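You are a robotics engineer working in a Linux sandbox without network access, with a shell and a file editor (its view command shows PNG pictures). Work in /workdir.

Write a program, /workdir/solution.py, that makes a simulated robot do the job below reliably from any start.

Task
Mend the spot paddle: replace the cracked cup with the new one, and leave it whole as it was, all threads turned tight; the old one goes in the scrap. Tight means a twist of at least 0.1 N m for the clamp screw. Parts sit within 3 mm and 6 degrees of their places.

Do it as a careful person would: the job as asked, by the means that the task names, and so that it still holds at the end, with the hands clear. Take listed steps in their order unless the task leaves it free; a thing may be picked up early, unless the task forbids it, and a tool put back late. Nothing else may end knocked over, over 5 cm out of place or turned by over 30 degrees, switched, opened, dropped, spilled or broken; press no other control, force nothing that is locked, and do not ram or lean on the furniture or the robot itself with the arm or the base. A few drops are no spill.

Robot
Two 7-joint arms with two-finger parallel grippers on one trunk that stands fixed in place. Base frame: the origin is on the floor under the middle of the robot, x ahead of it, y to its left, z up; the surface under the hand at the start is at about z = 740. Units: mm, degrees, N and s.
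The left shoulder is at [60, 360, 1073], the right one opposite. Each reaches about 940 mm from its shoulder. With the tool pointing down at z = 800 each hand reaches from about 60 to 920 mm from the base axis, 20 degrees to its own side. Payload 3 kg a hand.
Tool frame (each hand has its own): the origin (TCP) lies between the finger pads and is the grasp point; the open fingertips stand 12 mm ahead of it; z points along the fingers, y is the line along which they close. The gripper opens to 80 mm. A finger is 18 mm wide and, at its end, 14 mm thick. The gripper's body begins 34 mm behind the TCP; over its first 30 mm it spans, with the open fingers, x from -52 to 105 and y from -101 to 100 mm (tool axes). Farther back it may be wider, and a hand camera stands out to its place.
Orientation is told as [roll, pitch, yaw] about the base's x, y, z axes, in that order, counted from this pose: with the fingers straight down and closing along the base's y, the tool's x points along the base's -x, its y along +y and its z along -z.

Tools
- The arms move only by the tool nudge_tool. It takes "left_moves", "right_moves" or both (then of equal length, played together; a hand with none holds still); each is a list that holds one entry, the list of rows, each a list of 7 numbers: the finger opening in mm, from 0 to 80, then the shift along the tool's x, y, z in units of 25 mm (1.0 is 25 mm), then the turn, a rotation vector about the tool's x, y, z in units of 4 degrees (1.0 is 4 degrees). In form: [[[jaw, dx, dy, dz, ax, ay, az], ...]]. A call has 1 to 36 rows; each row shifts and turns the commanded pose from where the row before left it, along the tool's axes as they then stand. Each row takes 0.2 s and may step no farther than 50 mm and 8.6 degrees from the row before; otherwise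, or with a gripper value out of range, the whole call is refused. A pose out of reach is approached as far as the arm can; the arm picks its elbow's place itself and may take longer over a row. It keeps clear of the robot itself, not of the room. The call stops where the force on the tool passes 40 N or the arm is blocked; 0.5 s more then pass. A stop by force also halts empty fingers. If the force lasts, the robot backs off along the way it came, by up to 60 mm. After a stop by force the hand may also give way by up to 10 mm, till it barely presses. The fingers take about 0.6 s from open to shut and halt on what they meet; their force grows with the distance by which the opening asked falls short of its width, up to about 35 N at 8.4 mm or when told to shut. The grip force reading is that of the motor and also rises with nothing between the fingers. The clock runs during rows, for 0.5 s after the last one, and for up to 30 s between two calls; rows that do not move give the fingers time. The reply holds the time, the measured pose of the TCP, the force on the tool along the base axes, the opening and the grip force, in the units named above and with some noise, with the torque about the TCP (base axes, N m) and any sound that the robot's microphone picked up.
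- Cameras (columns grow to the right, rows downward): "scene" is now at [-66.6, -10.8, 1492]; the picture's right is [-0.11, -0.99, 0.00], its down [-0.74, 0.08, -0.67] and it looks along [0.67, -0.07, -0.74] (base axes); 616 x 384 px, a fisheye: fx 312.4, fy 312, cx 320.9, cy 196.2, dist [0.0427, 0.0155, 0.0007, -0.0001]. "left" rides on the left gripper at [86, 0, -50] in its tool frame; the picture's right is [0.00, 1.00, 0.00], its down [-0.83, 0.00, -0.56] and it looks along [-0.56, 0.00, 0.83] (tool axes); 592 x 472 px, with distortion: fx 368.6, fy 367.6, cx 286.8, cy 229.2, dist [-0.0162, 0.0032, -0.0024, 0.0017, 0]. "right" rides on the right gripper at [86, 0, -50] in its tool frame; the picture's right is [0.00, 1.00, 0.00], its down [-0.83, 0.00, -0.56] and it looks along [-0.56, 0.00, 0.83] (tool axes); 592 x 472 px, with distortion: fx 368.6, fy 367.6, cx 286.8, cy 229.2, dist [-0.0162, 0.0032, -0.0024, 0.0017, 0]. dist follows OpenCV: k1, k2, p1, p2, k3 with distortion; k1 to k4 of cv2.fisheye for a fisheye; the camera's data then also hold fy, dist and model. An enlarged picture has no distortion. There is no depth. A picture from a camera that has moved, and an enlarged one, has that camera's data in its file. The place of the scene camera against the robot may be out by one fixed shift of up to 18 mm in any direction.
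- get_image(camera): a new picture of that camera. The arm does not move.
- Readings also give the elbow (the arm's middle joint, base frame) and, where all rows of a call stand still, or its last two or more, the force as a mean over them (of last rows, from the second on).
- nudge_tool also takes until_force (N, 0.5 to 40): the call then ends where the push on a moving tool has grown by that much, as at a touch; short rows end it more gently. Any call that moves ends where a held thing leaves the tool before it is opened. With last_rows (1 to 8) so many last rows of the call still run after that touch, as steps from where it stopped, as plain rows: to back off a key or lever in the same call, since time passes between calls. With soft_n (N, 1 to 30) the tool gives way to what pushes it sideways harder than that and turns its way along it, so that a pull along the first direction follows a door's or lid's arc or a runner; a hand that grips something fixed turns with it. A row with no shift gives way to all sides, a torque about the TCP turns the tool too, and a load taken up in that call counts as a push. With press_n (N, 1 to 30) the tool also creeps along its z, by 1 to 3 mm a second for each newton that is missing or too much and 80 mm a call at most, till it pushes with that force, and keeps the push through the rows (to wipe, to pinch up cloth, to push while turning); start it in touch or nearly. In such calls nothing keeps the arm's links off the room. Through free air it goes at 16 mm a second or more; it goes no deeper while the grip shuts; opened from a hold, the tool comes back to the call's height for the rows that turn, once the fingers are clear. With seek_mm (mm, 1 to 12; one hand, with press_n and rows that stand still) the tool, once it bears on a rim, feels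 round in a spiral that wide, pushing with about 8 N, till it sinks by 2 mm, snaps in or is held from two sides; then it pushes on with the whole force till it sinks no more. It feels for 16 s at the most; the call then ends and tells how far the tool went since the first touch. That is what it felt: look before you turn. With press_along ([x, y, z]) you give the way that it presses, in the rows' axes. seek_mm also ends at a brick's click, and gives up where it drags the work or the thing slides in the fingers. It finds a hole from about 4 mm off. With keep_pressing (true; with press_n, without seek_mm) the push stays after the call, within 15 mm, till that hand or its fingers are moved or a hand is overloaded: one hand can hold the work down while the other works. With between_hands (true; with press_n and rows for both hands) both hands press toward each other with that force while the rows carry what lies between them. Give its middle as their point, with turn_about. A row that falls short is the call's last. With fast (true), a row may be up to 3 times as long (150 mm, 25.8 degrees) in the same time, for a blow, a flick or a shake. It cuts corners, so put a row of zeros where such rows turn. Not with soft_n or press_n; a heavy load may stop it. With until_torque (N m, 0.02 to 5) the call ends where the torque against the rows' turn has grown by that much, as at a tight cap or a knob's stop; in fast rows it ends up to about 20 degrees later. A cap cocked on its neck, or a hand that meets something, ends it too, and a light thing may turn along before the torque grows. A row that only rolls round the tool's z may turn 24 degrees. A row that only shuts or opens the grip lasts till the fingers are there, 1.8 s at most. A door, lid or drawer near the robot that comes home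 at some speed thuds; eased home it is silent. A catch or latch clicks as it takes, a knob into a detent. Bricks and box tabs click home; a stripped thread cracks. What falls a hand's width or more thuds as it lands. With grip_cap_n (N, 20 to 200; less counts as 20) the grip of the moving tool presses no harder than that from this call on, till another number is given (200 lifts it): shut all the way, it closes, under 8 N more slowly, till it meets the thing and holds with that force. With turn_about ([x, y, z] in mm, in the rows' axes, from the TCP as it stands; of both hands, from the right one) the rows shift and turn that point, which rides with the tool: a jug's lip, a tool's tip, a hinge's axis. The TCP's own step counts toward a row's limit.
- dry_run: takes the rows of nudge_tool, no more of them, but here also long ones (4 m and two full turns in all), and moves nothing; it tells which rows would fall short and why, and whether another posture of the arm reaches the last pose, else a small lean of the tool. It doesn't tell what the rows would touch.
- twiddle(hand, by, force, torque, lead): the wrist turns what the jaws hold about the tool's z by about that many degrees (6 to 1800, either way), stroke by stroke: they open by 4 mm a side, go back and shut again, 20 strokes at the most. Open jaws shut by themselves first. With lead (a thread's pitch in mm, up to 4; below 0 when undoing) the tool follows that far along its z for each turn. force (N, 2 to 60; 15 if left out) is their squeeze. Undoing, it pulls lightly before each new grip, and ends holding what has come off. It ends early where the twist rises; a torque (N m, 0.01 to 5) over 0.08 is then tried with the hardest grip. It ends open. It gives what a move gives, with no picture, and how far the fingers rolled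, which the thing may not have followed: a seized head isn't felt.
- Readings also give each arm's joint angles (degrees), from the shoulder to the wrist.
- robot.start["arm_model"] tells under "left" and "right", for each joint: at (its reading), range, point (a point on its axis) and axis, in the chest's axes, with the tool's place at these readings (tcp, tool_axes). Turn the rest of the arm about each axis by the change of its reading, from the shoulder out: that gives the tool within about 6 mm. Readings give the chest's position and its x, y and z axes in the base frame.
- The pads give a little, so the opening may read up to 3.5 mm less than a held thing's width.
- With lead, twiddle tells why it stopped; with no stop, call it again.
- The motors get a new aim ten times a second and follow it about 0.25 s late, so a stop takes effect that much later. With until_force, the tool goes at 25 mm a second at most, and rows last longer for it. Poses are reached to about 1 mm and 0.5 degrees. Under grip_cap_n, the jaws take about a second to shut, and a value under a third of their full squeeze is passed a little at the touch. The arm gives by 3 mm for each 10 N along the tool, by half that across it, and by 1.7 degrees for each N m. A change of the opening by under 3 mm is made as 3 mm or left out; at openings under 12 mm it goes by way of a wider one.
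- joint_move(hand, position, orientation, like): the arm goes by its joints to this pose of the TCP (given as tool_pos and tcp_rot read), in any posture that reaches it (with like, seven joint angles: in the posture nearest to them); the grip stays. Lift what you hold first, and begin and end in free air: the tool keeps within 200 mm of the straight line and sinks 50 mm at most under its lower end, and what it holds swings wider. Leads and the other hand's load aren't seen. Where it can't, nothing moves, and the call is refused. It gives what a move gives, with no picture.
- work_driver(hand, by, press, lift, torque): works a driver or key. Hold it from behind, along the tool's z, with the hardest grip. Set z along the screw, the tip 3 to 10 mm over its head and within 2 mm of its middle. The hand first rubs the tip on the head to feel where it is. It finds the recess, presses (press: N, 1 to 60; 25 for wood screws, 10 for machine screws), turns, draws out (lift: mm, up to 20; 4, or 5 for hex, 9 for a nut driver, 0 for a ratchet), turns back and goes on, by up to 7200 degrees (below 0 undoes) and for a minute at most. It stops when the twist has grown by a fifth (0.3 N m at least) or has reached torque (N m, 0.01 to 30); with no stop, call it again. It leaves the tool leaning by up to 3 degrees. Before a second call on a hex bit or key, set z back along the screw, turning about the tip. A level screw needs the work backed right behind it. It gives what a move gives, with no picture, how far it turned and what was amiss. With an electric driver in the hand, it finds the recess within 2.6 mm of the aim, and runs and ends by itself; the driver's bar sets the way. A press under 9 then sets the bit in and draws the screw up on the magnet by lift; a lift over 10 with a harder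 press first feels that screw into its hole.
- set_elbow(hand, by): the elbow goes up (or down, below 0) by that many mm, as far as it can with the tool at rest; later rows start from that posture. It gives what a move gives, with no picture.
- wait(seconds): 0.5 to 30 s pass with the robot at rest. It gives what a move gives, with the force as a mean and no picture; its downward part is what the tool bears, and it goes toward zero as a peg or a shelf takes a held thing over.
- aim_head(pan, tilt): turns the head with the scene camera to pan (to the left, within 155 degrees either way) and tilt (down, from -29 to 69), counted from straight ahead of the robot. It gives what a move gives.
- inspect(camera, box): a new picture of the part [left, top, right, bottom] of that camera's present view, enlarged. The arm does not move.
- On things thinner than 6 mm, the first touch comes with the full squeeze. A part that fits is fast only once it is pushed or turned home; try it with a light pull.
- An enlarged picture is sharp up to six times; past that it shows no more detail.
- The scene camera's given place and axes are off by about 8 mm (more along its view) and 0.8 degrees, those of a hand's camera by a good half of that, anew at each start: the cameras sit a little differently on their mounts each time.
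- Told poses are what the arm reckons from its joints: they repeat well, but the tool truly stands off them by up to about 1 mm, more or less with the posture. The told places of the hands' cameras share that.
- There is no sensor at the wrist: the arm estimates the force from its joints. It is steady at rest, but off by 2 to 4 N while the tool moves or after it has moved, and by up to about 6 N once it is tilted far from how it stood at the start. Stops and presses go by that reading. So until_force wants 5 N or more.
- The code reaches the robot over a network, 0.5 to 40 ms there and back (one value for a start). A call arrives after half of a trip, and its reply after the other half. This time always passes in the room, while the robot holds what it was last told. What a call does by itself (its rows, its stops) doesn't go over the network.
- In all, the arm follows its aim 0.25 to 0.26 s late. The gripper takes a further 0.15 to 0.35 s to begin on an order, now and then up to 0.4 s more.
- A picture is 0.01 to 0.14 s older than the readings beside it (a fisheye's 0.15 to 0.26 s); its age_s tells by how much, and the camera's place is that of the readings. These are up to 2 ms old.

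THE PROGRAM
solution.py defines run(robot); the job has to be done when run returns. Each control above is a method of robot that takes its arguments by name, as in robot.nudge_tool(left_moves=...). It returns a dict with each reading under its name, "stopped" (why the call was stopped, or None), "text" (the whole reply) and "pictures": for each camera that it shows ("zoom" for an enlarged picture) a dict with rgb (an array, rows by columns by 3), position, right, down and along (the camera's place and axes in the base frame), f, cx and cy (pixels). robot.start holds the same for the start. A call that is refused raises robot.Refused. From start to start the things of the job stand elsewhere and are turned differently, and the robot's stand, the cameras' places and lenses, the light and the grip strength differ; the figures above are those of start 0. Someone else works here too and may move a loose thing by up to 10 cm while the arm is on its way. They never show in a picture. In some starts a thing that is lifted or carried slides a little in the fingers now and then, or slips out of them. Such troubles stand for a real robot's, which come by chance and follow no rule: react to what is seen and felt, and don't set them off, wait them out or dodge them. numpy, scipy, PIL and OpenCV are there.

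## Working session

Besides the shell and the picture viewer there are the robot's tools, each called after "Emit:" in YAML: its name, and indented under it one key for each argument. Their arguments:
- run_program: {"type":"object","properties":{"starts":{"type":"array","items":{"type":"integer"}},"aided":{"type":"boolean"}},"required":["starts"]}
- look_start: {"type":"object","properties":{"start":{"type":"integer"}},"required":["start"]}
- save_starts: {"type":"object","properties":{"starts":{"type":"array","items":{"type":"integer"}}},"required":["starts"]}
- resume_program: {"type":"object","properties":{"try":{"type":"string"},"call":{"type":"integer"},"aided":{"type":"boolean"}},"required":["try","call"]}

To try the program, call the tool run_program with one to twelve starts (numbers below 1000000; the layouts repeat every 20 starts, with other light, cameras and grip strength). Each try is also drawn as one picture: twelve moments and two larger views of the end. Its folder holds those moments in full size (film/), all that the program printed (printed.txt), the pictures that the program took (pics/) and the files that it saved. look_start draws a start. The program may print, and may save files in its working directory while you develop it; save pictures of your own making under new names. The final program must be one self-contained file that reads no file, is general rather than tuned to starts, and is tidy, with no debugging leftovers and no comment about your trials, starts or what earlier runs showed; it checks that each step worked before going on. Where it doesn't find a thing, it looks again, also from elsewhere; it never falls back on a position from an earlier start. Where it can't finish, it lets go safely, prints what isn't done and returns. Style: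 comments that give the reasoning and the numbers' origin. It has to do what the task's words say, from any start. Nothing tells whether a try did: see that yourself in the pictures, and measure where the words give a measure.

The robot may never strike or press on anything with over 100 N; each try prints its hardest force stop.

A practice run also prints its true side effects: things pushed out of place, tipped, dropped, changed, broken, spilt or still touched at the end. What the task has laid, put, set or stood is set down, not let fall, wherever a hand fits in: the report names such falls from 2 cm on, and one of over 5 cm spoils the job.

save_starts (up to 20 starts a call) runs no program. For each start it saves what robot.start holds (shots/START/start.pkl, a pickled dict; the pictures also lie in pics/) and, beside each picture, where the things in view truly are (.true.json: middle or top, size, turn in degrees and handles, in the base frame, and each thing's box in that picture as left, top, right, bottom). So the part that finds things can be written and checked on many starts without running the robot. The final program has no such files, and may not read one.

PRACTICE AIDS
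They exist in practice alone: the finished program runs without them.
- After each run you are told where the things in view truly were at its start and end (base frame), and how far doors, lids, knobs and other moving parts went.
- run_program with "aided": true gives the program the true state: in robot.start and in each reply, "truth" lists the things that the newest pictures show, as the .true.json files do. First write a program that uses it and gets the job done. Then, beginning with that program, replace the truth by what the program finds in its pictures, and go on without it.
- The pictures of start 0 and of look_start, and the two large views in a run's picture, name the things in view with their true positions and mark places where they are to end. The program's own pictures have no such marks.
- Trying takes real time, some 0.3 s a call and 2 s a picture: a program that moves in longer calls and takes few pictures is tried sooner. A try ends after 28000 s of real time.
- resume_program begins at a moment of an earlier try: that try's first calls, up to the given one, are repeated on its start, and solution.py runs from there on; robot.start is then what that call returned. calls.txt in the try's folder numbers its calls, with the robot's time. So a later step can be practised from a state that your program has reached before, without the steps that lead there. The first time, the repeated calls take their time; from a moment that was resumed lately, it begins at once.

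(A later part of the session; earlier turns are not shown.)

```bash
cd /workdir && cat mk.sh && cat src/e_job.py
```

```text
#!/bin/bash
# mk.sh [extra dev files]: assemble solution.py
cd /workdir/src; cat a_geometry.py b_shapes.py b_parts.py c_vision.py d_arm.py e_job.py "$@" > ../solution.py; cd ..; python -m py_compile solution.py && wc -l solution.py


# ----------------------------------------------------------------------- job

HOVER = 45    # above a grasp, the whole part is in the picture
THREAD = 4    # a screw is in by 4 turns of 1 mm
SURE = 0.5    # a pose is believed when most of its edges are seen
# The 6 mm holes take the pins' 3.4 mm tips from 1.3 mm off, so tries 1 mm apart leave no gap.
PECKS = [(0, 0), (0, 0), (0, 1), (0, -1), (1, 0), (-1, 0), (0, 2), (0, -2), (1.5, 1.5), (-1.5, -1.5), (1.5, -1.5), (-1.5, 1.5)]


class Bench:
    """What stands where, and the two arms that work on it."""

    def __init__(self, robot):
        self.robot, self.busy = robot, None
        self.left, self.right = Arm(robot, "left"), Arm(robot, "right")
        self.board, self.stand = Thing("board", BOARD + FITTINGS), Thing("stand", STAND)
        self.carrier, self.tray = Thing("carrier", CARRIER), Thing("scrap tray", TRAY, twins=spins(4))
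        self.old, self.new = cup_part("cracked cup", YELLOW), cup_part("new cup", BLUE)
        # The cup's wall leaves no room for a finger beside the strip, except at its end;
        # opened to 28 mm, that finger can feel the cup's flange.
        self.strip = flat_part("pad strip", slat(5, BLACK), 44, [-5, 0.9], (-46, -25, 0, 25), 28)
        self.bar = flat_part("clamp bar", slat(9, STEEL), 49, [-2.5, 4.5, 1], (0, -20, 20, -42))
        self.cover = flat_part("screw cover", COVER, 59, [2, 6], (0, -20, 20, -42))
        self.screws = [screw_part("left screw", 1), screw_part("right screw", -1)]
        stack = [self.old, self.strip, self.bar, *self.screws, self.cover]
        for part in stack:
            part.place = self.seat_of(part)
        self.driver, self.home = screwdriver(), None
        self.things = [self.board, self.stand, self.carrier, self.tray, self.driver, self.new, *stack]
        self.taken = Shape()  # places on the board that turned out not to be free
        self.failed = []      # the grips that came to nothing since the last one held

    # ------------------------------------------------------------ the scene

    def seat_of(self, part):
        """Strip and bar slide the last 7 mm down the pins alone, which lets the fingers hold them that much deeper."""
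        return Place(self.carrier, part.seat, PIN_TOP - part.seat[2, 3], fall=7 if part in (self.strip, self.bar) else 0.7)

    def shape_of(self, thing):
        """Its shape with all that sits on it."""
        return thing.shape + union(part.shape.at(part.place.offset) for part in self.things if part.place and part.place.base is thing)

    def around(self, *spared):
        """All that is known to stand there, but for these things and those in the hands."""
        spared += (self.left.load, self.right.load)
        pairs = [(thing, thing.place.base if thing.place else thing) for thing in self.things]
        return TABLE + union(thing.shape.at(thing.where) for thing, base in pairs
                             if base.pose is not None and not base.lost and thing not in spared and base not in spared)

    def obstacles(self, *spared):
        return self.around(*spared) + LEAFLET.at(self.board.pose)

    def other(self, arm):
        return self.left if arm is self.right else self.right

    def handy(self, arm, point):
        """This arm, unless the point is at the edge of its reach and better within the other's."""
        return max((arm, self.other(arm)), key=lambda arm: min(arm.ease(point), 15))

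    def go(self, arm, goal):
        """Takes an arm over everything to a pose, with the other one out of the way."""
        if self.busy not in (None, arm):
            self.park(self.busy)
        self.busy = arm
        # Each hand spans 200 mm, and a load sticks out beyond that.
        if norm((self.other(arm).aim - goal)[:2, 3]) < 260:
            return False
        ceiling = self.around().points[:, 2].max(initial=BOARD_TOP + PIN_TOP) + 10
        for higher in 0, 40:
            if arm.travel(goal, ceiling + higher):
                return True
            arm.unbend()
        return False

    def park(self, arm):
        self.busy = None
        arm.travel(pose(420, 620 * arm.side, 1050) @ DOWN, BOARD_TOP + 130)

    # -------------------------------------------------------------- looking

    def orbit(self, arm, point, distance):
        """Three views of a point from three sides."""
        views, middle = [], arm.wrist_middle(point)
        for yaw in sorted((middle - 85, middle, middle + 85), reverse=arm.yaw > middle):
            goal = arm.lookout(point, distance, yaw)
            while self.board.pose is not None and arm.body.at(goal).room(self.obstacles()) < 25:
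                goal = raised(goal, 20)
            self.go(arm, goal)
            views.append(arm.view())
        return views

    def calibrate(self, arm):
        """Finds carrier and board, and by them how the camera sits on this hand and tints its pictures."""
        shape = self.shape_of(self.carrier)
        for x, y in (500, 0), (550, 150), (550, -150), (400, 0), (650, 0):
            point = np.array([x, y, BOARD_TOP])
            self.go(arm, arm.lookout(point, 450, 0))
            views = [arm.view()]
            floor = TABLE.at(pose(z=8))
            C = search(self.old.shape.at(self.old.seat) + COVER.at(self.cover.seat), [SAME], views, floor, point, 400, flat=True)
            if C is None:
                continue
            C = level(C)
            views += self.orbit(arm, carry(C, np.array([-15, 0, 40])), 200)

            # Each view alone puts the carrier somewhere; the right mount makes them agree.
            def seen(view, p, T):
                return view.pose @ inv(view.pose @ nudge(p[:6])) @ T
            singly = [refine(shape, C, [view], [8, 8, 5, 0.7, 0.7, 1], Shape()) for view in views]
            marks = shape.points[::40]
            p = least_squares(lambda p: np.r_[
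                np.concatenate([(view.pixels(marks, seen(view, p, C @ pose(*p[6:]))) - view.pixels(marks, T)).ravel() / 5
                                for view, T in zip(views, singly)]),
                p / [5, 5, 5, 0.6, 0.6, 0.6, 20, 20, 0.5, 5]], np.zeros(10), loss="soft_l1").x
            fix, C = nudge(p[:6]), C @ pose(*p[6:])
            for view in views:
                view.pose = view.pose @ fix

            # Then all edges of all views settle mount, carrier and board together.
            board = BOARD + FITTINGS + STAND.at(STAND_AT)
            B = C @ inv(CARRIER_AT)
            if support(board, B, views, shape.at(C))[0] < SURE:
                B = refine(board, B, views, [50, 50, 0.3, 0.1, 0.1, 8], shape.at(C))
            p = adjust([(view, what, lambda p, view=view, T=T, k=k: seen(view, p, T @ pose(*p[k:k + 4])))
                        for view in views for what, T, k in ((shape, C, 6), (board, B, 10))],
                       np.zeros(14), [4, 4, 4, 0.5, 0.5, 0.5] + [3, 3, 0.3, 1] * 2, Shape(), (5, 4, 3, 2, 1.5))
            C, B = C @ pose(*p[6:10]), B @ pose(*p[10:])
            for view in views:
                view.pose = view.pose @ nudge(p[:6])
            if min(support(shape, C, views, Shape())[0], support(board, B, views, shape.at(C))[0]) > SURE:
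                arm.mount = arm.mount @ fix @ nudge(p[:6])
                arm.cast = np.median(np.concatenate([view.tints_at(view.pixels(view.shown(BOARD, B, shape.at(C)).spots[:, :3], B))
                                                     for view in views]), axis=0) - COLOURS[SLATE, :3]
                self.carrier.pose, self.board.pose, self.stand.pose = C, B, B @ STAND_AT
                return
        raise Trouble("the paddle was not found")

    def fit(self, thing, views, start=None, doubt=(3, 3, 0.5, 0.5, 0.5, 2)):
        """Corrects a thing's pose by the views; False if they don't show it there."""
        if thing is self.stand:
            start, doubt = self.board.pose @ STAND_AT, (1.1, 1.1, 0.2, 0.1, 0.1, 0.3)
        elif start is None:
            start = thing.pose
            if thing in (self.carrier, self.tray):
                start, doubt = level(start), (3, 3, 0.3, 0.2, 0.2, 1.5)
        shape, around = self.shape_of(thing), self.around(thing)
        T = refine(shape, start, views, doubt, around)
        edges, colours = support(shape, T, views, around)
        # A flat part finds its long edges also when it is far off along them, most easily
        # in a single view.  Glare may take the colour from over half of a glossy thing.
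        needed = SURE if thing not in (self.strip, self.bar, self.cover) else 0.75 if len(views) == 1 else 0.7
        if edges < needed or colours < 0.4:
            return False
        if thing is self.driver:  # it is round, so its roll means nothing
            T = T @ turn(x=-np.degrees(np.arctan2(T[2, 1], T[2, 2])))
        thing.pose, thing.lost = T, False
        return True

    def seek(self, thing, attitudes, views, point, radius):
        """Searches the views for a thing; of its twin poses, the one nearest to the last is kept."""
        T = search(self.shape_of(thing), attitudes, views, self.around(thing), point, radius, flat=len(thing.lies) == 1)
        if T is not None and thing.pose is not None:
            T = min((T @ twin for twin in thing.twins), key=lambda T: apart(T, thing.pose)[1])
        return T

    def find(self, arm, thing, haunts=()):
        """Looks for a thing where it was last, then over ever more of the table."""
        points = [carry(self.board.pose, np.array([x, y, 20]))
                  for x, y in ((0, 0), (60, 200), (-100, 180), (-100, -180), (60, -200), (-200, 0), (0, 380), (0, -380))]
        if thing.pose is not None:
            last = np.r_[carry(thing.pose, thing.shape.middle)[:2], BOARD_TOP + 20]
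            points = [last] + sorted(points, key=lambda point: norm(point - last))
        for point in points + points[:3]:
            arm = self.handy(arm, point)
            views, shape, around = self.orbit(arm, point, 260), self.shape_of(thing), self.around(thing)
            # The usual attitude gets a search to itself: upside down, a cup shows much the same outline.
            found = [self.seek(thing, thing.lies[:count], views, point, 170) for count in {1, len(thing.lies)}]
            found += [refine(shape, T, views, [2] * 6, around) for T in haunts]
            shares = [0 if T is None else np.prod(support(shape, T, views, around)) for T in found]
            T = found[np.argmax(shares)]
            if max(shares) > 0.3:
                views = self.orbit(arm, carry(T, shape.middle), 170)
                for _ in range(3):  # only from near does it show how a slim thing is rolled about its length
                    T = refine(shape, T, views, [2, 2, 2, 8, 8, 8], around)
                if self.fit(thing, views, T, [2] * 6):
                    return
        raise Trouble(f"the {thing.name} was not found")

    def survey(self):
        """Finds the loose things.  The view from afar is easily fooled, so it only tells where to look first."""
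        middle = self.board.pose[:3, 3]
        self.go(self.left, self.left.lookout(middle + [40, 0, 0], 450, 0))
        views = [self.left.view()]
        for thing in self.tray, self.new, self.driver:
            thing.pose = self.seek(thing, thing.lies[:1], views, middle, 350)
            self.find(self.left, thing)

    # ------------------------------------------------------ moving the parts

    def room(self, arm, T, grip, obstacles):
        """The room for the hand, open and shut, that holds a thing at T in this way."""
        body = hand(grip.opening) + hand(grip.width)
        return body.at(T @ grip.tool).room(obstacles) if arm.reaches(T @ grip.tool) else -np.inf

    def choose_grip(self, arm, thing, place):
        """Of the grips that have failed least, the first with room both here and at the place; else the one with most room here."""
        obstacles, T = self.obstacles(thing), thing.where
        rooms = {grip: self.room(arm, T, grip, obstacles) for grip in thing.grips}
        failures = {grip: sum(np.allclose(grip.tool[:3, 2:], other.tool[:3, 2:]) for other in self.failed)
                    for grip in thing.grips if rooms[grip] > -2}
        if not failures:
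            thing.lost = not thing.place  # it may have been misjudged
            raise Mishap(f"the {thing.name} lies so that it cannot be grasped")
        grips = [grip for grip in failures if failures[grip] == min(failures.values())]
        for twin, grip in product(thing.twins, grips):
            if rooms[grip] > 0.3 and self.room(arm, place.release @ twin, grip, obstacles) > 0:
                return grip
        return max(grips, key=lambda grip: min(rooms[grip], 1))

    def choose_twin(self, arm, thing, grip, place):
        """The way round that leaves the hand most room at the place; 1 mm is enough."""
        obstacles = self.obstacles(thing)
        return max(thing.twins, key=lambda twin: round(min(1, self.room(arm, place.release @ twin, grip, obstacles)), 1))

    def spare_place(self, arm, thing):
        """A free pair of rests, else a free patch of the board, that the hand can get at."""
        if thing in self.screws:
            return Place(self.stand, STAND_HOLES[self.screws.index(thing)], 23, fall=4)
        if thing is self.driver:
            return self.home
        height = -thing.shape.points[:, 2].min()
        patches = [pose(x, y, height, yaw) for yaw in (0, 90, -90, 180) for x in range(-150, 160, 20) for y in range(-270, 280, 20)]
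        here = inv(self.board.pose) @ thing.where
        patches.sort(key=lambda T: norm(T[:2, 3] - here[:2, 3]) + abs(heading(T)))
        obstacles, loose = self.obstacles(thing), self.obstacles(thing, self.board) + self.taken
        fittings = FITTINGS.at(self.board.pose)
        for offset in RESTS * (thing in (self.cover, self.bar, self.strip)) + patches:
            T, shape = self.board.pose @ offset, thing.shape.at(offset)
            inside = np.all(abs(shape.points[:, :2]) < [170, 290])
            if (inside and shape.at(self.board.pose).room(loose if offset[2, 3] == 8 else loose + fittings) > 7
                    and (not arm.load or self.room(arm, T, arm.grip, obstacles) > -1)
                    and any(self.room(arm, T, grip, obstacles) > 0.3 for grip in thing.grips)):
                return Place(self.board, offset, play=np.inf)
        raise Trouble(f"there is no free place for the {thing.name}")

    def confirm(self, arm, thing, place):
        """Measures a place with the hand still empty, since the thing will hide much of it.

        The hand looks from where it will come with the thing, so that the camera's errors cancel.
        """
        for searched in False, True:
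            if place.base.lost:
                self.find(arm, place.base)
< truncated lines 260-363 >
... raise Mishap("the carrier is not where it was")
            if max(apart(goal, over())) < 4:
                return

    def avoid(self, thing, place):
        if place.base is self.board:
            self.taken += thing.shape.at(place.pose)

    def let_go(self, arm):
        """Opens the fingers and draws them straight back."""
        arm.set_jaw(max(arm.grip.opening if arm.grip else 18, arm.jaw))
        arm.move(arm.aim @ pose(z=-30))

    def recover(self, arm, mishap):
        print(f"Trying again: {mishap}.")
        if not arm.load:
            self.let_go(arm)

    def bring(self, arm, thing, place):
        """Gets a thing to a place, whatever happens on the way.  Each round begins with a look."""
        usual, haunts, doubtful = arm, [thing.where, place.pose], [place]
        for _ in range(12):
            try:
                if arm.load:
                    self.put(arm, self.spare_place(arm, thing))
                if thing.lost:
                    self.find(arm, thing, haunts)
                arm = self.handy(usual, carry(thing.where, thing.grips[0].tool[:3, 3]))
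                for other in doubtful:
                    if other.base in (self.carrier, self.tray):
                        self.confirm(arm, thing, other)
                doubtful = []
                grip = self.locate(arm, thing, place, haunts)
                if not thing.place and place.holds(thing):
                    thing.place = place if place.play < 3 else None
                    return
                self.pick(arm, thing, grip)
                self.put(arm, place)
            except Mishap as mishap:
                self.recover(arm, mishap)
                doubtful = [place] if place.base is self.carrier or thing is self.driver else [self.seat_of(thing), place]
        raise Trouble(f"the {thing.name} could not be put in its place")

    def mouth_of(self, screw):
        """Where it stands on its thread before that has taken."""
        return Place(self.carrier, raised(screw.seat, THREAD), 23 - THREAD)

    def set_aside(self, arm, thing):
        self.bring(arm, thing, self.spare_place(arm, thing))

    def seat(self, thing):
        self.bring(self.left, thing, self.seat_of(thing))

    def close_up(self):
        """The cover rests on its catch, 1 mm high.  Push fits take up to 25 N, and 11 mm of push are over 30 N."""
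        arm = self.left
        self.seat(self.cover)
        arm.set_jaw(0)
        for y in 0, 25, -25:
            top = self.cover.where @ pose(0, y, 12 + 12, -90) @ DOWN
            if self.go(arm, raised(top, 5)):
                arm.move(raised(top, -11), 0.7, rest=2, free=False)
                arm.move(raised(top, 15), 4)
            if "snap" in arm.heard:
                return
        raise Trouble("the cover did not snap home")

    def scrap(self):
        """The cup's middle, 41 mm from its holes, goes over the middle of the tray's 4 mm floor."""
        obstacles = self.obstacles(self.old)
        places = [Place(self.tray, spin @ pose(41, 0, 4 + 22.7), 21, 15) for spin in spins(4)]
        rooms = [min(1, self.room(self.right, place.pose, self.old.grips[0], obstacles)) for place in places]
        self.bring(self.right, self.old, places[np.argmax(rooms)])

    # ----------------------------------------------------------- the screws

    def straddle(self, screw, yaw):
        """Sets the open fingers round a screw in the carrier, their tips 0.9 mm over the bar."""
        arm, tool = self.right, screw.seat @ pose(0, 0, 12, yaw) @ DOWN
        arm.grip = screw.grips[0]
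        for _ in range(4):
            arm.set_jaw(arm.grip.opening)
            self.go(arm, raised(self.carrier.pose @ tool, HOVER))
            if not self.fit(self.carrier, [arm.view()]):
                self.find(arm, self.carrier)
                continue
            goal = self.carrier.pose @ tool
            arm.move(raised(goal, 12))
            bar = arm.lower(raised(goal, 3)) + 3
            bar = arm.touch(goal) if bar < 4.5 else bar
            if abs(bar) < 2:
                arm.move(raised(goal, bar + 2), 2, free=False)
                arm.move(raised(goal, bar + 0.9), 2)
                return
        raise Trouble(f"the fingers did not get round the {screw.name}")

    def spin(self, screw, way, strokes):
        """Turns a screw with the finger tips, 80 degrees a stroke: more would meet a pin.  Ends gripping it."""
        arm, step = self.right, way * np.array([0, 0, 20 / 360, 0, 0, 20])
        stroke = [(0, step)] * 4 + [(18, STILL)] + [(18, -step)] * 4 + [(0, STILL)]
        for _ in range(10):
            self.straddle(screw, 90 + 40 * way)
            going = arm.set_jaw(0) and arm.grasps()
            while going and strokes > 0:
                going = arm.send(stroke * 3) and arm.grasps() and apart(arm.pose, arm.aim)[0] < 2.5
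                strokes -= 3 if going else 1
            if going:
                return
        raise Trouble(f"the {screw.name} could not be turned")

    def undo(self, screw):
        """4 turns are 18 strokes.  A screw that is free follows a lift of 3 mm; one that has not risen needs the screwdriver."""
        arm = self.right
        for strokes in 21, 21, 9, 9:
            self.spin(screw, -1, strokes)
            grasp = arm.aim
            arm.move(raised(grasp, 3), 1.5, free=False)
            free = arm.lag > -1.5 and arm.grasps()
            arm.move(grasp, 1.5, free=False)
            if free:
                self.let_go(arm)
                screw.place = self.mouth_of(screw)
                return self.set_aside(arm, screw)
            if self.proud() < 1:
                self.use_driver([screw], -1)
        raise Trouble(f"the {screw.name} did not come loose")

    def proud(self):
        """How far the head just let go of stands above the bar, felt with shut fingers.  It is 4 mm high."""
        arm, grasp = self.right, self.right.pose
        arm.set_jaw(18)
        arm.move(raised(grasp, 12))
        arm.set_jaw(0)
        height = arm.touch(raised(grasp, 4 - 0.9))
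        arm.move(raised(grasp, 30))
        return height

    def run_in(self, screw):
        """Turns a screw down onto the bar with the finger tips."""
        self.bring(self.right, screw, self.mouth_of(screw))
        for strokes in 21, 9, 9, 9:
            self.spin(screw, 1, strokes)
            if self.proud() < 1:
                screw.place = self.seat_of(screw)
                return
        raise Trouble(f"the {screw.name} did not go down")

    # ------------------------------------------------------ the screwdriver

    def swing(self, arm, angle, rise):
        """Turns the screwdriver about its tip, which is held up; it pivots between the pads as the hand comes upright."""
        start, hinge = arm.aim, arm.aim @ inv(arm.grip.tool) @ pose(TIP)
        lean = as_nudge(inv(start) @ pose(*start[:3, 3], heading(start)) @ DOWN)
        for t in np.linspace(0.1, 1, 10):
            T = raised(hinge @ turn(y=t * angle) @ pose(-TIP), t * rise)
            goal = start @ nudge(t * lean)
            goal[:3, 3] = carry(T, arm.grip.tool[:3, 3] * [1, 1, 1 - t])
            if not arm.move(goal, 6, free=False):
                break
        arm.grip = Grip(inv(T) @ arm.aim, arm.grip.opening, arm.grip.width)

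    def stand_up(self, arm):
        """Gets the screwdriver, which was picked up lying, in line with the fingers.

        Its tip is led along the board, 30 degrees downward, into the corner at
        the stand's far side.  That holds it, and 5 N turn it in the grip.
        """
        def aslant(back):
            return self.stand.pose @ pose(8.5 + 2 + back, 0, 2, 180) @ turn(y=30) @ pose(-TIP) @ arm.grip.tool
        if not self.go(arm, raised(aslant(15), 35)):
            raise Mishap("the hand did not get the screwdriver to the stand")
        arm.move(raised(aslant(15), -2), 3, free=False)
        arm.move(aslant(0), 3, free=False)
        self.swing(arm, 60, 6)
        arm.move(pose(6) @ arm.aim)

    def lay_down(self, arm):
        """Sets the tip down, 65 degrees steep at most, and lowers the handle about it, the last 20 mm by feel."""
        along = inv(arm.grip.tool)[:3, 0]
        steep = np.clip(np.degrees(np.arctan2(along[2], abs(along[0]))), 11, 65)
        aslant = level(self.home.pose) @ pose(TIP, 0, 2) @ turn(y=steep) @ pose(-TIP)
        if not self.go(arm, raised(aslant @ arm.grip.tool, 25)):
            raise Mishap("the hand did not get the screwdriver to its place")
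        arm.check_grip()
        arm.move(aslant @ arm.grip.tool, 2, free=False)
        self.swing(arm, 11 - steep, 0)
        arm.lower(raised(arm.aim, self.home.pose[2, 3] - 2 - arm.aim[2, 3]))
        arm.load, self.driver.pose = None, self.home.pose
        self.let_go(arm)

    def poise(self, arm, point, height, yaw):
        """The hand's pose, at that yaw, that has the screwdriver upright over a point of the carrier."""
        tool = turn(y=90) @ pose(-TIP) @ arm.grip.tool
        return raised(pose(*carry(self.carrier.pose, np.array(point)), yaw - heading(tool)) @ tool, height)

    def gauge(self, arm, yaw):
        """One picture doesn't tell how far the tip stands out, so that is felt on the middle of the bar."""
        bar = 0, 0, 58
        self.go(arm, self.poise(arm, bar, 25, yaw))
        if arm.check_grip() < SURE or tilt(self.poise(arm, bar, 0, yaw)) < 165:
            raise Mishap("the screwdriver is not in line with the fingers")
        if not self.fit(self.carrier, [arm.view()]):
            self.carrier.lost = True
            raise Mishap("the carrier is not where it was")
        arm.move(self.poise(arm, bar, 12, yaw))
        longer = arm.lower(self.poise(arm, bar, -12, yaw)) - 12
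        arm.grip.tool = pose(-longer) @ arm.grip.tool
        arm.move(self.poise(arm, bar, 12, yaw), 4)
        if arm.grip.tool[0, 3] < -10:  # the pads are about to run off the handle's end
            raise Mishap("the screwdriver has slid in the fingers")

    def strain(self, arm, angle):
        """Turns the bit on by an angle, and eases it back by 3 degrees, which is within its play.

        Gives the twist that this relieves: the wrist's estimate drifts too much to be read by itself.
        """
        way, twists = np.sign(angle), []
        for by in angle + 3 * way, -3 * way:
            about_bit = inv(arm.grip.tool) @ turn(x=by / 3) @ arm.grip.tool
            arm.send([(0, as_nudge(about_bit))] * 3)
            twists.append(arm.reading("wrist_torque")[2])
        return twists[0] - twists[1]

    def drive(self, arm, screw, way):
        """Tightens a screw that is seated, or (way -1) breaks it loose.

        The wrist's estimate is good to 0.1 N m, so it aims at 0.25 to be sure of 0.1.
        Of the 15 steps of 12 degrees, the bit needs up to half to drop into the cross.
        """
        yaw = arm.wrist_middle(self.carrier.pose[:3, 3]) + 90 * way
        for peck in PECKS:
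            self.gauge(arm, yaw)
            head = screw.seat[:3, 3] + [*peck, 4]
            self.go(arm, self.poise(arm, head, 7, yaw))
            if arm.check_grip(lathe(BLADE), [[1, 0.5, 0.1, 0.5, 1, 0.1]]) < SURE:
                continue
            self.fit(self.carrier, [arm.view()], doubt=(0.6, 0.6, 0.2, 0.1, 0.1, 0.4))
            arm.move(self.poise(arm, head, 3, yaw), rest=1)
            # The cross is 3 mm deep, and 3 mm more press with 10 N.
            arm.move(self.poise(arm, head, -6, yaw), 1, free=False)
            # Where one reading comes near the aim, the mean of three more decides.
            tight = any(self.strain(arm, 12 * way) > 0.18 and np.mean([self.strain(arm, way) for _ in range(3)]) > 0.25
                        for _ in range(15))
            arm.move(raised(arm.aim, 20), 3)
            if tight or way < 0:
                return
        raise Trouble(f"the {screw.name} did not get tight")

    def use_driver(self, screws, way):
        """Fetches the screwdriver, works these screws, and lays it back where it was taken from."""
        driver, screws = self.driver, list(screws)
        for _ in range(6):
            arm = self.handy(self.right, driver.where[:3, 3])
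            try:
                if self.carrier.lost:
                    self.find(arm, self.carrier)
                grip = self.locate(arm, driver, self.home or Place(driver, SAME), ())
                self.home = self.home or Place(self.board, inv(self.board.pose) @ driver.lying(driver.pose), play=15, turn=10)
                self.pick(arm, driver, grip)
                if grip in driver.grips[:2]:
                    self.stand_up(arm)
                    while screws:
                        self.drive(arm, screws[0], way)
                        screws.pop(0)
            except Mishap as mishap:
                self.recover(arm, mishap)
            if self.home:
                self.bring(arm, driver, self.home)
            if not screws:
                return
        raise Trouble("the screwdriver could not be worked")

    def leave(self):
        """Sets down what the hand at work still holds, opens it and takes it away."""
        arm = self.busy
        if not arm:
            return
        with suppress(Mishap, Trouble):
            if arm.load:
                self.put(arm, self.spare_place(arm, arm.load))
        with suppress(Mishap):
            if arm.load:  # no place would take it, so it goes straight down till it touches
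                arm.lower(raised(arm.aim, BOARD_TOP - arm.body.at(arm.aim).points[:, 2].min()))
        arm.load = None
        self.let_go(arm)
        self.park(arm)


def run(robot):
    bench = Bench(robot)
    left, right, screws = bench.left, bench.right, bench.screws
    steps = [("clear the view", bench.park, left),
             ("find the paddle with the right hand", bench.calibrate, right),
             ("find the paddle with the left hand", bench.calibrate, left),
             ("find the scrap tray, the new cup and the screwdriver", bench.survey),
             ("take the cover off", bench.set_aside, left, bench.cover),
             *[(f"take the {screw.name} out", bench.undo, screw) for screw in screws],
             *[(f"take the {part.name} off", bench.set_aside, left, part) for part in (bench.bar, bench.strip)],
             ("scrap the cracked cup", bench.scrap),
             *[(f"fit the {part.name}", bench.seat, part) for part in (bench.new, bench.strip, bench.bar)],
             *[(f"run the {screw.name} in", bench.run_in, screw) for screw in screws],
             ("tighten the screws", bench.use_driver, screws, 1),
             ("press the cover on", bench.close_up)]
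    try:
        while steps:
            _, step, *arguments = steps[0]
            step(*arguments)
            steps.pop(0)
        print("The paddle is mended.")
    except (Mishap, Trouble, robot.Refused) as reason:
        print(f"Giving up: {reason}. Not done: {'; '.join(step[0] for step in steps)}.")
    finally:
        bench.leave()
```

```bash
cd /workdir && cat src/d_arm.py && cat src/b_parts.py
```

```text
# ---------------------------------------------------------------------- arms

# The pads let a thing slide only along them, mostly downward, and turn only about
# the line between them.  These are a slight, a fair and a wide slide, as nudges.
SLIDES = [0.8, 0.4, 2.5, 0.7, 4, 0.7], [3, 0.5, 4, 1, 8, 1], [8, 0.5, 8, 1, 20, 1]


class Arm:
    """One arm with its camera, moved to poses in the base frame."""

    def __init__(self, robot, name):
        self.robot, self.name = robot, name
        self.side = 1 if name == "left" else -1
        self.shoulder = np.array([60, 360 * self.side, 1073])
        self.reply, self.jaw, self.yaw = robot.start, 80, 0
        self.resync()
        told, camera = robot.start["pictures"][name], np.eye(4)
        camera[:3] = np.transpose([told[key] for key in ("right", "down", "along", "position")])
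        self.mount, self.cast = inv(self.pose) @ nudge(as_nudge(camera)), np.zeros(3)
        self.load = self.grip = None  # what it holds, and how
        self.heard = ""

    def reading(self, what):
        return self.reply[f"{self.name}_{what}"]

    @property
    def pose(self):
        T = np.eye(4)
        T[:3, :3] = Rotation.from_euler("xyz", self.reading("tcp_rot"), degrees=True).as_matrix()
        T[:3, 3] = self.reading("tool_pos")
        return T @ DOWN

    @property
    def gap(self):
        return self.reading("finger_gap")

    @property
    def lag(self):
        """How far the tool is held above its aim; it pushes with 3.3 N a mm."""
        return self.pose[2, 3] - self.aim[2, 3]

    @property
    def body(self):
        """The hand and its load, in the tool's frame."""
        return hand(round(self.gap)) + (self.load.shape.at(inv(self.grip.tool)) if self.load else Shape())

    # Rows add to the pose last commanded, not to the one reached, so that
    # pose is kept account of as `aim`.

    def set_aim(self, T):
        self.aim = T
        self.yaw += wrap(heading(T) - self.yaw)

    def resync(self):
        """After a stop, the robot commands the pose that the tool has."""
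        self.set_aim(self.pose)
        self.readings = 1

    def send(self, steps, free=False, **options):
        """Plays (opening, step) pairs.  False if the arm was stopped or fell short."""
        for first in range(0, len(steps), 36):
            some = steps[first:first + 36]
            rows = [[float(jaw), *map(float, np.divide(v, [25, 25, 25, 4, 4, 4]))] for jaw, v in some]
            self.reply = self.robot.nudge_tool(**{self.name + "_moves": [rows]}, **options)
            self.heard += str(self.reply.get("heard", ""))
            for self.jaw, v in some:
                self.set_aim(self.aim @ nudge(v))
            stopped = self.reply["stopped"]
            if stopped:
                self.resync()
                if "left the tool" in stopped:
                    self.send([(self.jaw, STILL)] * 5)  # the fingers tell only once they have shut
            if self.load and not self.grasps():
                thing, self.load = self.load, None
                thing.pose, thing.lost = self.pose @ inv(self.grip.tool), True
                raise Mishap(f"the {thing.name} slipped out of the fingers")
            if stopped:
                return False
        if free:
            # In free air the reading is the aim plus some 0.5 mm and 0.3
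            # degrees of joint friction.  Angles are averaged for longer,
            # since their error grows into a shift on every long move.
            self.readings = min(self.readings + 1, 12)
            error = as_nudge(inv(self.aim) @ self.pose)
            if norm(error[:3]) > 6 or norm(error[3:]) > 3:
                self.resync()
                return False
            self.set_aim(self.aim @ nudge(np.r_[error[:3] / 2, error[3:] / self.readings]))
        return True

    def set_jaw(self, jaw):
        return self.send([(jaw, STILL)]) or self.send([(jaw, STILL)])

    def grasps(self):
        """Whether the opening suits the grip; the pads give by up to 3.5 mm."""
        return max(0.5, self.grip.width - 4) < self.gap < self.grip.width + 2

    def wrist_middle(self, point):
        """The yaw in the middle of the last joint's range, -209 to 119 degrees."""
        out = point - self.shoulder
        return np.degrees(np.arctan2(out[1], out[0])) - 45 * self.side

    def reaches(self, T):
        return abs(wrap(heading(T) - self.wrist_middle(T[:3, 3]))) < 158 and tilt(T) > 130

    def ease(self, point):
        """How far a point of the table is within the upright tool's reach; below 0 outside.

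        The wrist is 207 mm above the tool and 88 mm nearer, and the elbow lets it be 213 to 719 mm from the shoulder.
        """
        out = norm((point - self.shoulder)[:2]) - 88
        return min(out - 213, 719 - np.hypot(out, self.shoulder[2] - 207 - BOARD_TOP))

    def unbend(self):
        """Backs out of a stall: 40 mm up, and as far toward the middle of its reach, some 550 mm out."""
        out = (self.aim[:3, 3] - self.shoulder)[:2]
        self.move(pose(*out / norm(out) * np.clip(550 - norm(out), -40, 40), 40) @ self.aim)

    def line(self, A, yaw_a, B, yaw_b, stride):
        """The steps of a straight move, at most `stride` mm and 8 degrees each."""
        lean_a, lean_b = (pose(yaw=-yaw) @ T for yaw, T in ((yaw_a, A), (yaw_b, B)))
        lean = np.r_[0, 0, 0, as_nudge(inv(lean_a) @ lean_b)[3:]]
        count = int(max(norm(B[:3, 3] - A[:3, 3]) / stride, (abs(yaw_b - yaw_a) + norm(lean)) / 8) + 0.999)
        way = []
        for t in np.linspace(0, 1, count + 1):
            T = pose(yaw=yaw_a + t * (yaw_b - yaw_a)) @ lean_a @ nudge(t * lean)
            T[:3, 3] = (1 - t) * A[:3, 3] + t * B[:3, 3]
            way.append(T)
        return [(self.jaw, as_nudge(inv(a) @ b)) for a, b in zip(way, way[1:])]

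    def move(self, goal, stride=8, rest=0, free=True, **options):
        """Goes straight to a pose nearby; `rest` more rows let the arm settle."""
        steps = self.line(self.aim, self.yaw, goal, self.yaw + wrap(heading(goal) - self.yaw), stride)
        return self.send(steps + [(self.jaw, STILL)] * rest, free, **options)

    def travel(self, goal, ceiling):
        """Goes up till hand and load are above that height, across, and down to the pose."""
        points, middle = self.body.points, self.wrist_middle(goal[:3, 3])
        yaw = middle + wrap(heading(goal) - middle)
        if norm(goal[:2, 3] - self.aim[:2, 3]) < 8 and apart(goal, self.aim)[1] < 8:
            return self.move(goal, rest=2)
        start, end = (raised(T, max(0, ceiling - carry(T, points)[:, 2].min())) for T in (self.aim, goal))
        steps = self.line(self.aim, self.yaw, start, self.yaw, 20)
        steps += self.line(start, self.yaw, end, yaw, 25 if self.load else 40)
        return self.send(steps + self.line(end, yaw, goal, yaw, 15) + [(self.jaw, STILL)] * 2, free=True)

    def lower(self, goal, force=12):
        """Goes gently down to a pose; gives how far short of it the tool is held up."""
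        for _ in range(4):  # a knock in passing also ends the call, so go on while that gains
            before = self.pose
            if self.move(goal, 1.5, free=False, until_force=force) or apart(before, self.pose)[0] < 0.7:
                break
        return self.pose[2, 3] - goal[2, 3]

    def touch(self, goal):
        """Feels for a surface at about this pose, with 8 N; gives how far above the pose it is.

        It creeps at 1.5 mm a second, since the heavy arm knocks on a fixed thing before a stop takes effect.
        """
        self.move(raised(goal, 2.5))
        self.move(raised(goal, -2.5), 0.3, free=False)
        return self.pose[2, 3] - goal[2, 3]

    def lookout(self, point, distance, yaw):
        """The upright pose that puts a point in the middle of the picture."""
        T = pose(yaw=yaw) @ DOWN
        T[:3, 3] = point - carry(T @ self.mount, np.array([0, 0, distance]))
        return T

    def view(self):
        picture = self.robot.get_image(camera=self.name)["pictures"][self.name]
        return View(picture, self.pose @ self.mount, self.body.at(self.pose), self.cast)

    def check_grip(self, shape=None, doubts=SLIDES):
        """Measures how the load, or this part of it, now lies in the fingers.  Gives the share of its edges that are seen."""
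        shape, T = shape or self.load.shape, inv(self.grip.tool)
        box = [190, 230, 390, 440] if shape is SCREW else None  # the finger tips, enlarged
        reply = self.robot.inspect(camera=self.name, box=box) if box else self.robot.get_image(camera=self.name)
        views = [View(reply["pictures"]["zoom" if box else self.name], self.mount, hand(round(self.gap)), self.cast)]
        # One picture tells depth poorly, so a wider slide has to be plain to be believed.
        best = -1
        for doubt in doubts:
            found = refine(shape, T, views, doubt, Shape(), pivot=np.array([0, 0, 8]))
            share = support(shape, found, views, Shape())[0]
            if share > best + 0.09:
                best, self.grip = share, Grip(inv(found), self.grip.opening, self.grip.width)
        return best


# ------------------------------------------------- the parts, as they measure

# A colour is log(red / green), log(blue / green) and log(brightness), then how
# far each of them strays with light, shade and gloss.
SLATE, WHITE, STEEL, BLACK, PURPLE, YELLOW, BLUE, RED, GREEN, GREY = range(10)
COLOURS = np.array([(-0.12, 0.03, 4.50, 0.09, 0.09, 0.7), (0.01, -0.04, 4.95, 0.10, 0.11, 0.7),
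                    (0.01, -0.03, 4.70, 0.09, 0.13, 0.9), (0.00, 0.00, 3.50, 0.15, 0.15, 0.6),
                    (0.38, 0.26, 4.35, 0.30, 0.27, 0.9), (0.14, -0.65, 4.55, 0.22, 0.45, 1.0),
                    (-0.39, 0.20, 4.45, 0.21, 0.20, 0.9), (1.05, -0.09, 4.10, 0.85, 0.30, 1.3),
                    (-0.46, -0.38, 4.15, 0.30, 0.30, 0.9), (0.01, -0.05, 3.80, 0.15, 0.15, 0.8)])

BOARD_TOP = 748  # an 8 mm board on the table at z = 740
PIN_TOP = 63     # above the carrier's foot
PIN_Y, SCREW_Y = 14, 36  # from the middle of the stack


def holes(z, facing=1):
    return union(ring(0, side * y, z, radius, facing) for side in (1, -1) for y, radius in ((PIN_Y, 3.0), (SCREW_Y, 3.5)))


def slat(thickness, colour):
    return box((-11, 11), (-50, 50), (0, thickness), colour) + holes(thickness) + holes(0, -1)


def cup(colour):
    return box((-17, 11), (-50, 50), (0, 3), colour) + holes(3) + holes(0, -1) + tub((-93, -17), (-36, 36), (-22.7, 11), 3, colour)


@lru_cache(None)
def hand(gap):
    """Fingers, body, the box on its back and the camera, in the tool's frame."""
    finger = box((-9.5, 9.5), (0, 14), (-12, 12), step=4) + box((-11, 11), (2, 26), (-35, -12), step=6)
    return (union(finger.at(turn(z=a) @ pose(y=gap / 2)) for a in (0, 180)) + box((-26, 26), (-101, 101), (-110, -34), step=8)
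            + box((-56, -26), (-20, 20), (-90, -45), step=12) + box((66, 110), (-20, 20), (-90, -36), step=12))


# Each part of the stack has its origin on its underside, between the pins.
CARRIER = (box((-103, 47), (-70, 70), (0, 8.5), WHITE, rounded=3.5, step=4) + box((-15, 23), (-52, 52), (8.5, 41), STEEL)
           + rod(0, 0, (23, 45), 8, step=3).at(nudge([0, 0, 24, 0, 90, 0]))
           + union(rod(0, side * PIN_Y, (41, PIN_TOP - 1), 2.5) + ring(0, side * PIN_Y, PIN_TOP, 1.7) + ring(0, side * SCREW_Y, 41, 3)
                   for side in (1, -1)))
SKIRT = box((-11, 11), (-50, 50), (0, 8), PURPLE)  # of the cover, whose rounded cap hides the skirt's upper edges
COVER = Shape(SKIRT.edges[SKIRT.points[:, 2] < 8], SKIRT.spots, SKIRT.solids) + box((-11, 11), (-50, 50), (8, 12), PURPLE, rounded=1.5)
SCREW = (rod(0, 0, (0, 2.5), 5.5, step=1.2) + disc(0, 0, 4, 4.35) + disc(0, 0, 2.5, 5.5) + disc(0, 0, 0, 5.5, -1)
         + rod(0, 0, (-21.8, 0), 3) + disc(0, 0, -21.8, 3, -1) + disc(0, 0, -22.8, 2.2, -1)
         + Shape(spots=[np.r_[0, 0, z, n, STEEL] for z in (-20, -15, -10, -5, 2) for n in spokes(4)]))
# The screwdriver's origin is as far from its handle's end as can swing through under the palm.
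TIP = 172
BLADE = [(71, 2.9, STEEL), (158, 2.9, BLACK), (167, 2.9, BLACK), (TIP, 0.8, BLACK)]
DRIVER = lathe([(-34, 3, GREEN), (-32.5, 9, GREEN), (-30, 13.2, GREEN), (-26.5, 15.7, GREEN), (-18.5, 16.6, GREY), (18, 16.1, GREY),
                (30, 15.3, GREY), (46, 12.5, GREEN), (53, 12.3, GREEN), (61, 13, GREEN), (66, 12, GREEN), (69.5, 9, GREEN), *BLADE])
TRAY = tub((-69.6, 69.6), (-69.6, 69.6), (0, 24.7), 2.3, RED, step=5)

# The board, from the middle of its top, bears a stand with two holes for the
# screws, three pairs of rests for the flat parts, and two ledges for cups.
BOARD = (box((-170, 170), (-290, 290), (-8, 0), rounded=2.3, step=10)
         + Shape(spots=[(x, y, 0, 0, 0, 1, SLATE) for x in range(-150, 50, 40) for y in (-110, -90, 90, 110, 130)]))
STAND_AT, STAND_HOLES = pose(-70, -157.5), [pose(0, side * 22.5, 25) for side in (1, -1)]
STAND = box((-8.5, 8.5), (-31.1, 31.1), (0, 25), STEEL) + union(ring(0, 0, 0, 3.3).at(hole) for hole in STAND_HOLES)
RESTS = [pose(x, 190, 8) for x in (-122, -65, -8)]
FITTINGS = (union(box((-11, 11), (y - 4, y + 4), (-8, 0), step=4).at(rest) for rest in RESTS for y in (-25, 25))
            + union(box((144.5, 156.5), (y - 30, y + 30), (0, 22.7), step=4) for y in (30, 200)))
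CARRIER_AT = pose(-30)
# The leaflet leans back by 36 degrees behind the board; this is as near as it may stand.
LEAFLET = box((0, 20), (-265, 265), (0, 330), step=20).at(nudge([185, 0, -8, 0, 36, 0]))
TABLE = Shape(solids=[(pose(z=BOARD_TOP - 58), np.array([2000, 2000, 50]))])


@dataclass(eq=False)
class Grip:
    tool: np.ndarray  # the tool's pose in the thing's frame
    opening: int      # of the fingers as they come and go
    width: float      # of what they shut on


@dataclass(eq=False)
class Thing:
    name: str
    shape: Shape
    grips: list = ()         # the best first
    twins: list = (SAME,)    # turns that leave it looking the same
    lies: list = (SAME,)     # the attitudes that it can come to rest in, the usual one first
    seat: np.ndarray = None  # its place on the carrier
    pose: np.ndarray = None  # while it is loose
    place: "Place" = None    # while it sits on pins or in a hole, and so goes with their base
    lost: bool = False       # dropped, or not where it was thought to be

    @property
    def where(self):
        return self.place.pose if self.place else self.pose

    def lying(self, T):
        """The pose that it has at that spot of the board when it lies as usual."""
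        return raised(level(T) @ self.lies[0], -self.shape.at(self.lies[0]).points[:, 2].min())

    def loosen(self):
        self.pose, self.place = self.where, None


@dataclass(eq=False)
class Place:
    base: Thing
    offset: np.ndarray
    depth: float = 0   # how far the thing has to be let in, over pins or into a hole
    play: float = 2.5  # how far off it may end
    fall: float = 0.7  # how far above its place it is let go, to spare the arm a knock
    turn: float = 180  # how far it may end turned

    @property
    def pose(self):
        return self.base.pose @ self.offset

    @property
    def release(self):
        return raised(self.pose, self.fall)

    def holds(self, thing):
        """Whether the thing is there.  Those set aside may as well lie 8 mm lower, beside their rests."""
        middle = thing.shape.middle
        off = carry(inv(self.pose) @ thing.where, middle) - middle
        return (norm(off[:2]) < self.play and abs(off[2]) < min(self.play, 11)
                and tilt(thing.where) < min(2 * self.play, 12) and apart(self.pose, thing.where)[1] <= self.turn)


def spins(count):
    return [turn(z=angle) for angle in sorted(wrap(np.arange(count) * 360 / count), key=abs)]


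def flat_part(name, shape, seat, tips, along, opening=34):
    """The fingers come down to `tips` above its underside, at one of these places along it.

    The leaning grips are for a part that has come to lie aslant.
    """
    grips = [Grip(spin @ pose(0, y, 12 + z, -90) @ DOWN @ turn(y=lean), opening, 22)
             for lean in (0, 20, -20) for z in tips for y in along for spin in spins(2)]
    return Thing(name, shape, grips, spins(2), [turn(x=angle) for angle in (0, 0, 15, 30, 45, 60)] + [turn(y=90)], pose(z=seat))


def cup_part(name, colour):
    """It is taken across its box, or else by one of its walls."""
    grips = [Grip(pose(x, 0, z, yaw) @ DOWN, 80, 72) for yaw in (180, 0) for z in (6, 14) for x in (-55, -35, -75)]
    grips += [Grip(pose(x, y, 12, yaw + half) @ DOWN, 16, 3) for half in (0, 180)
              for x, y, yaw in ((-55, 34.5, 180), (-55, -34.5, 180), (-91.5, 0, 90))]
    grips += [Grip(pose(-55, 0, 0) @ turn(y=lean) @ pose(yaw=yaw) @ DOWN, 80, 72) for lean in (20, -20, 45, -45) for yaw in (180, 0)]
    lies = [SAME] * 4 + [turn(**{axis: angle}) for axis in "xy" for angle in (25, -25, 90, -90)] + [turn(x=180)]
    return Thing(name, cup(colour), grips, lies=lies, seat=pose(z=41))


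def screw_part(name, side):
    """It is taken by its head: deeply where that stands proud, else with the very tips, one of which can feel the stand."""
    grips = [Grip(spin @ pose(0, 0, z, yaw) @ DOWN, 18, 11) for z, yaw in ((9.5, 90), (12.9, 0)) for spin in spins(8)]
    return Thing(name, SCREW, grips, spins(8), [turn(x=84)] * 4 + [turn(x=180)], pose(0, side * SCREW_Y, 58))


def screwdriver():
    """It lies with its tip 2.3 degrees down.  The first two grips are for work, the others get it out of tight spots."""
    grips = [Grip(pose(x, 0, z, yaw) @ DOWN, opening, width) for x, z, opening, width in
             ((2, 0, 50, 33), (20, 0, 50, 32.5), (35, 0, 46, 31), (55, 0, 40, 25), (83, 5, 22, 5.8)) for yaw in (0, 180)]
    return Thing("screwdriver", DRIVER, grips, lies=[turn(y=angle) for angle in (2.3, 2.3, 2.3, 10, -10, -25)])
```

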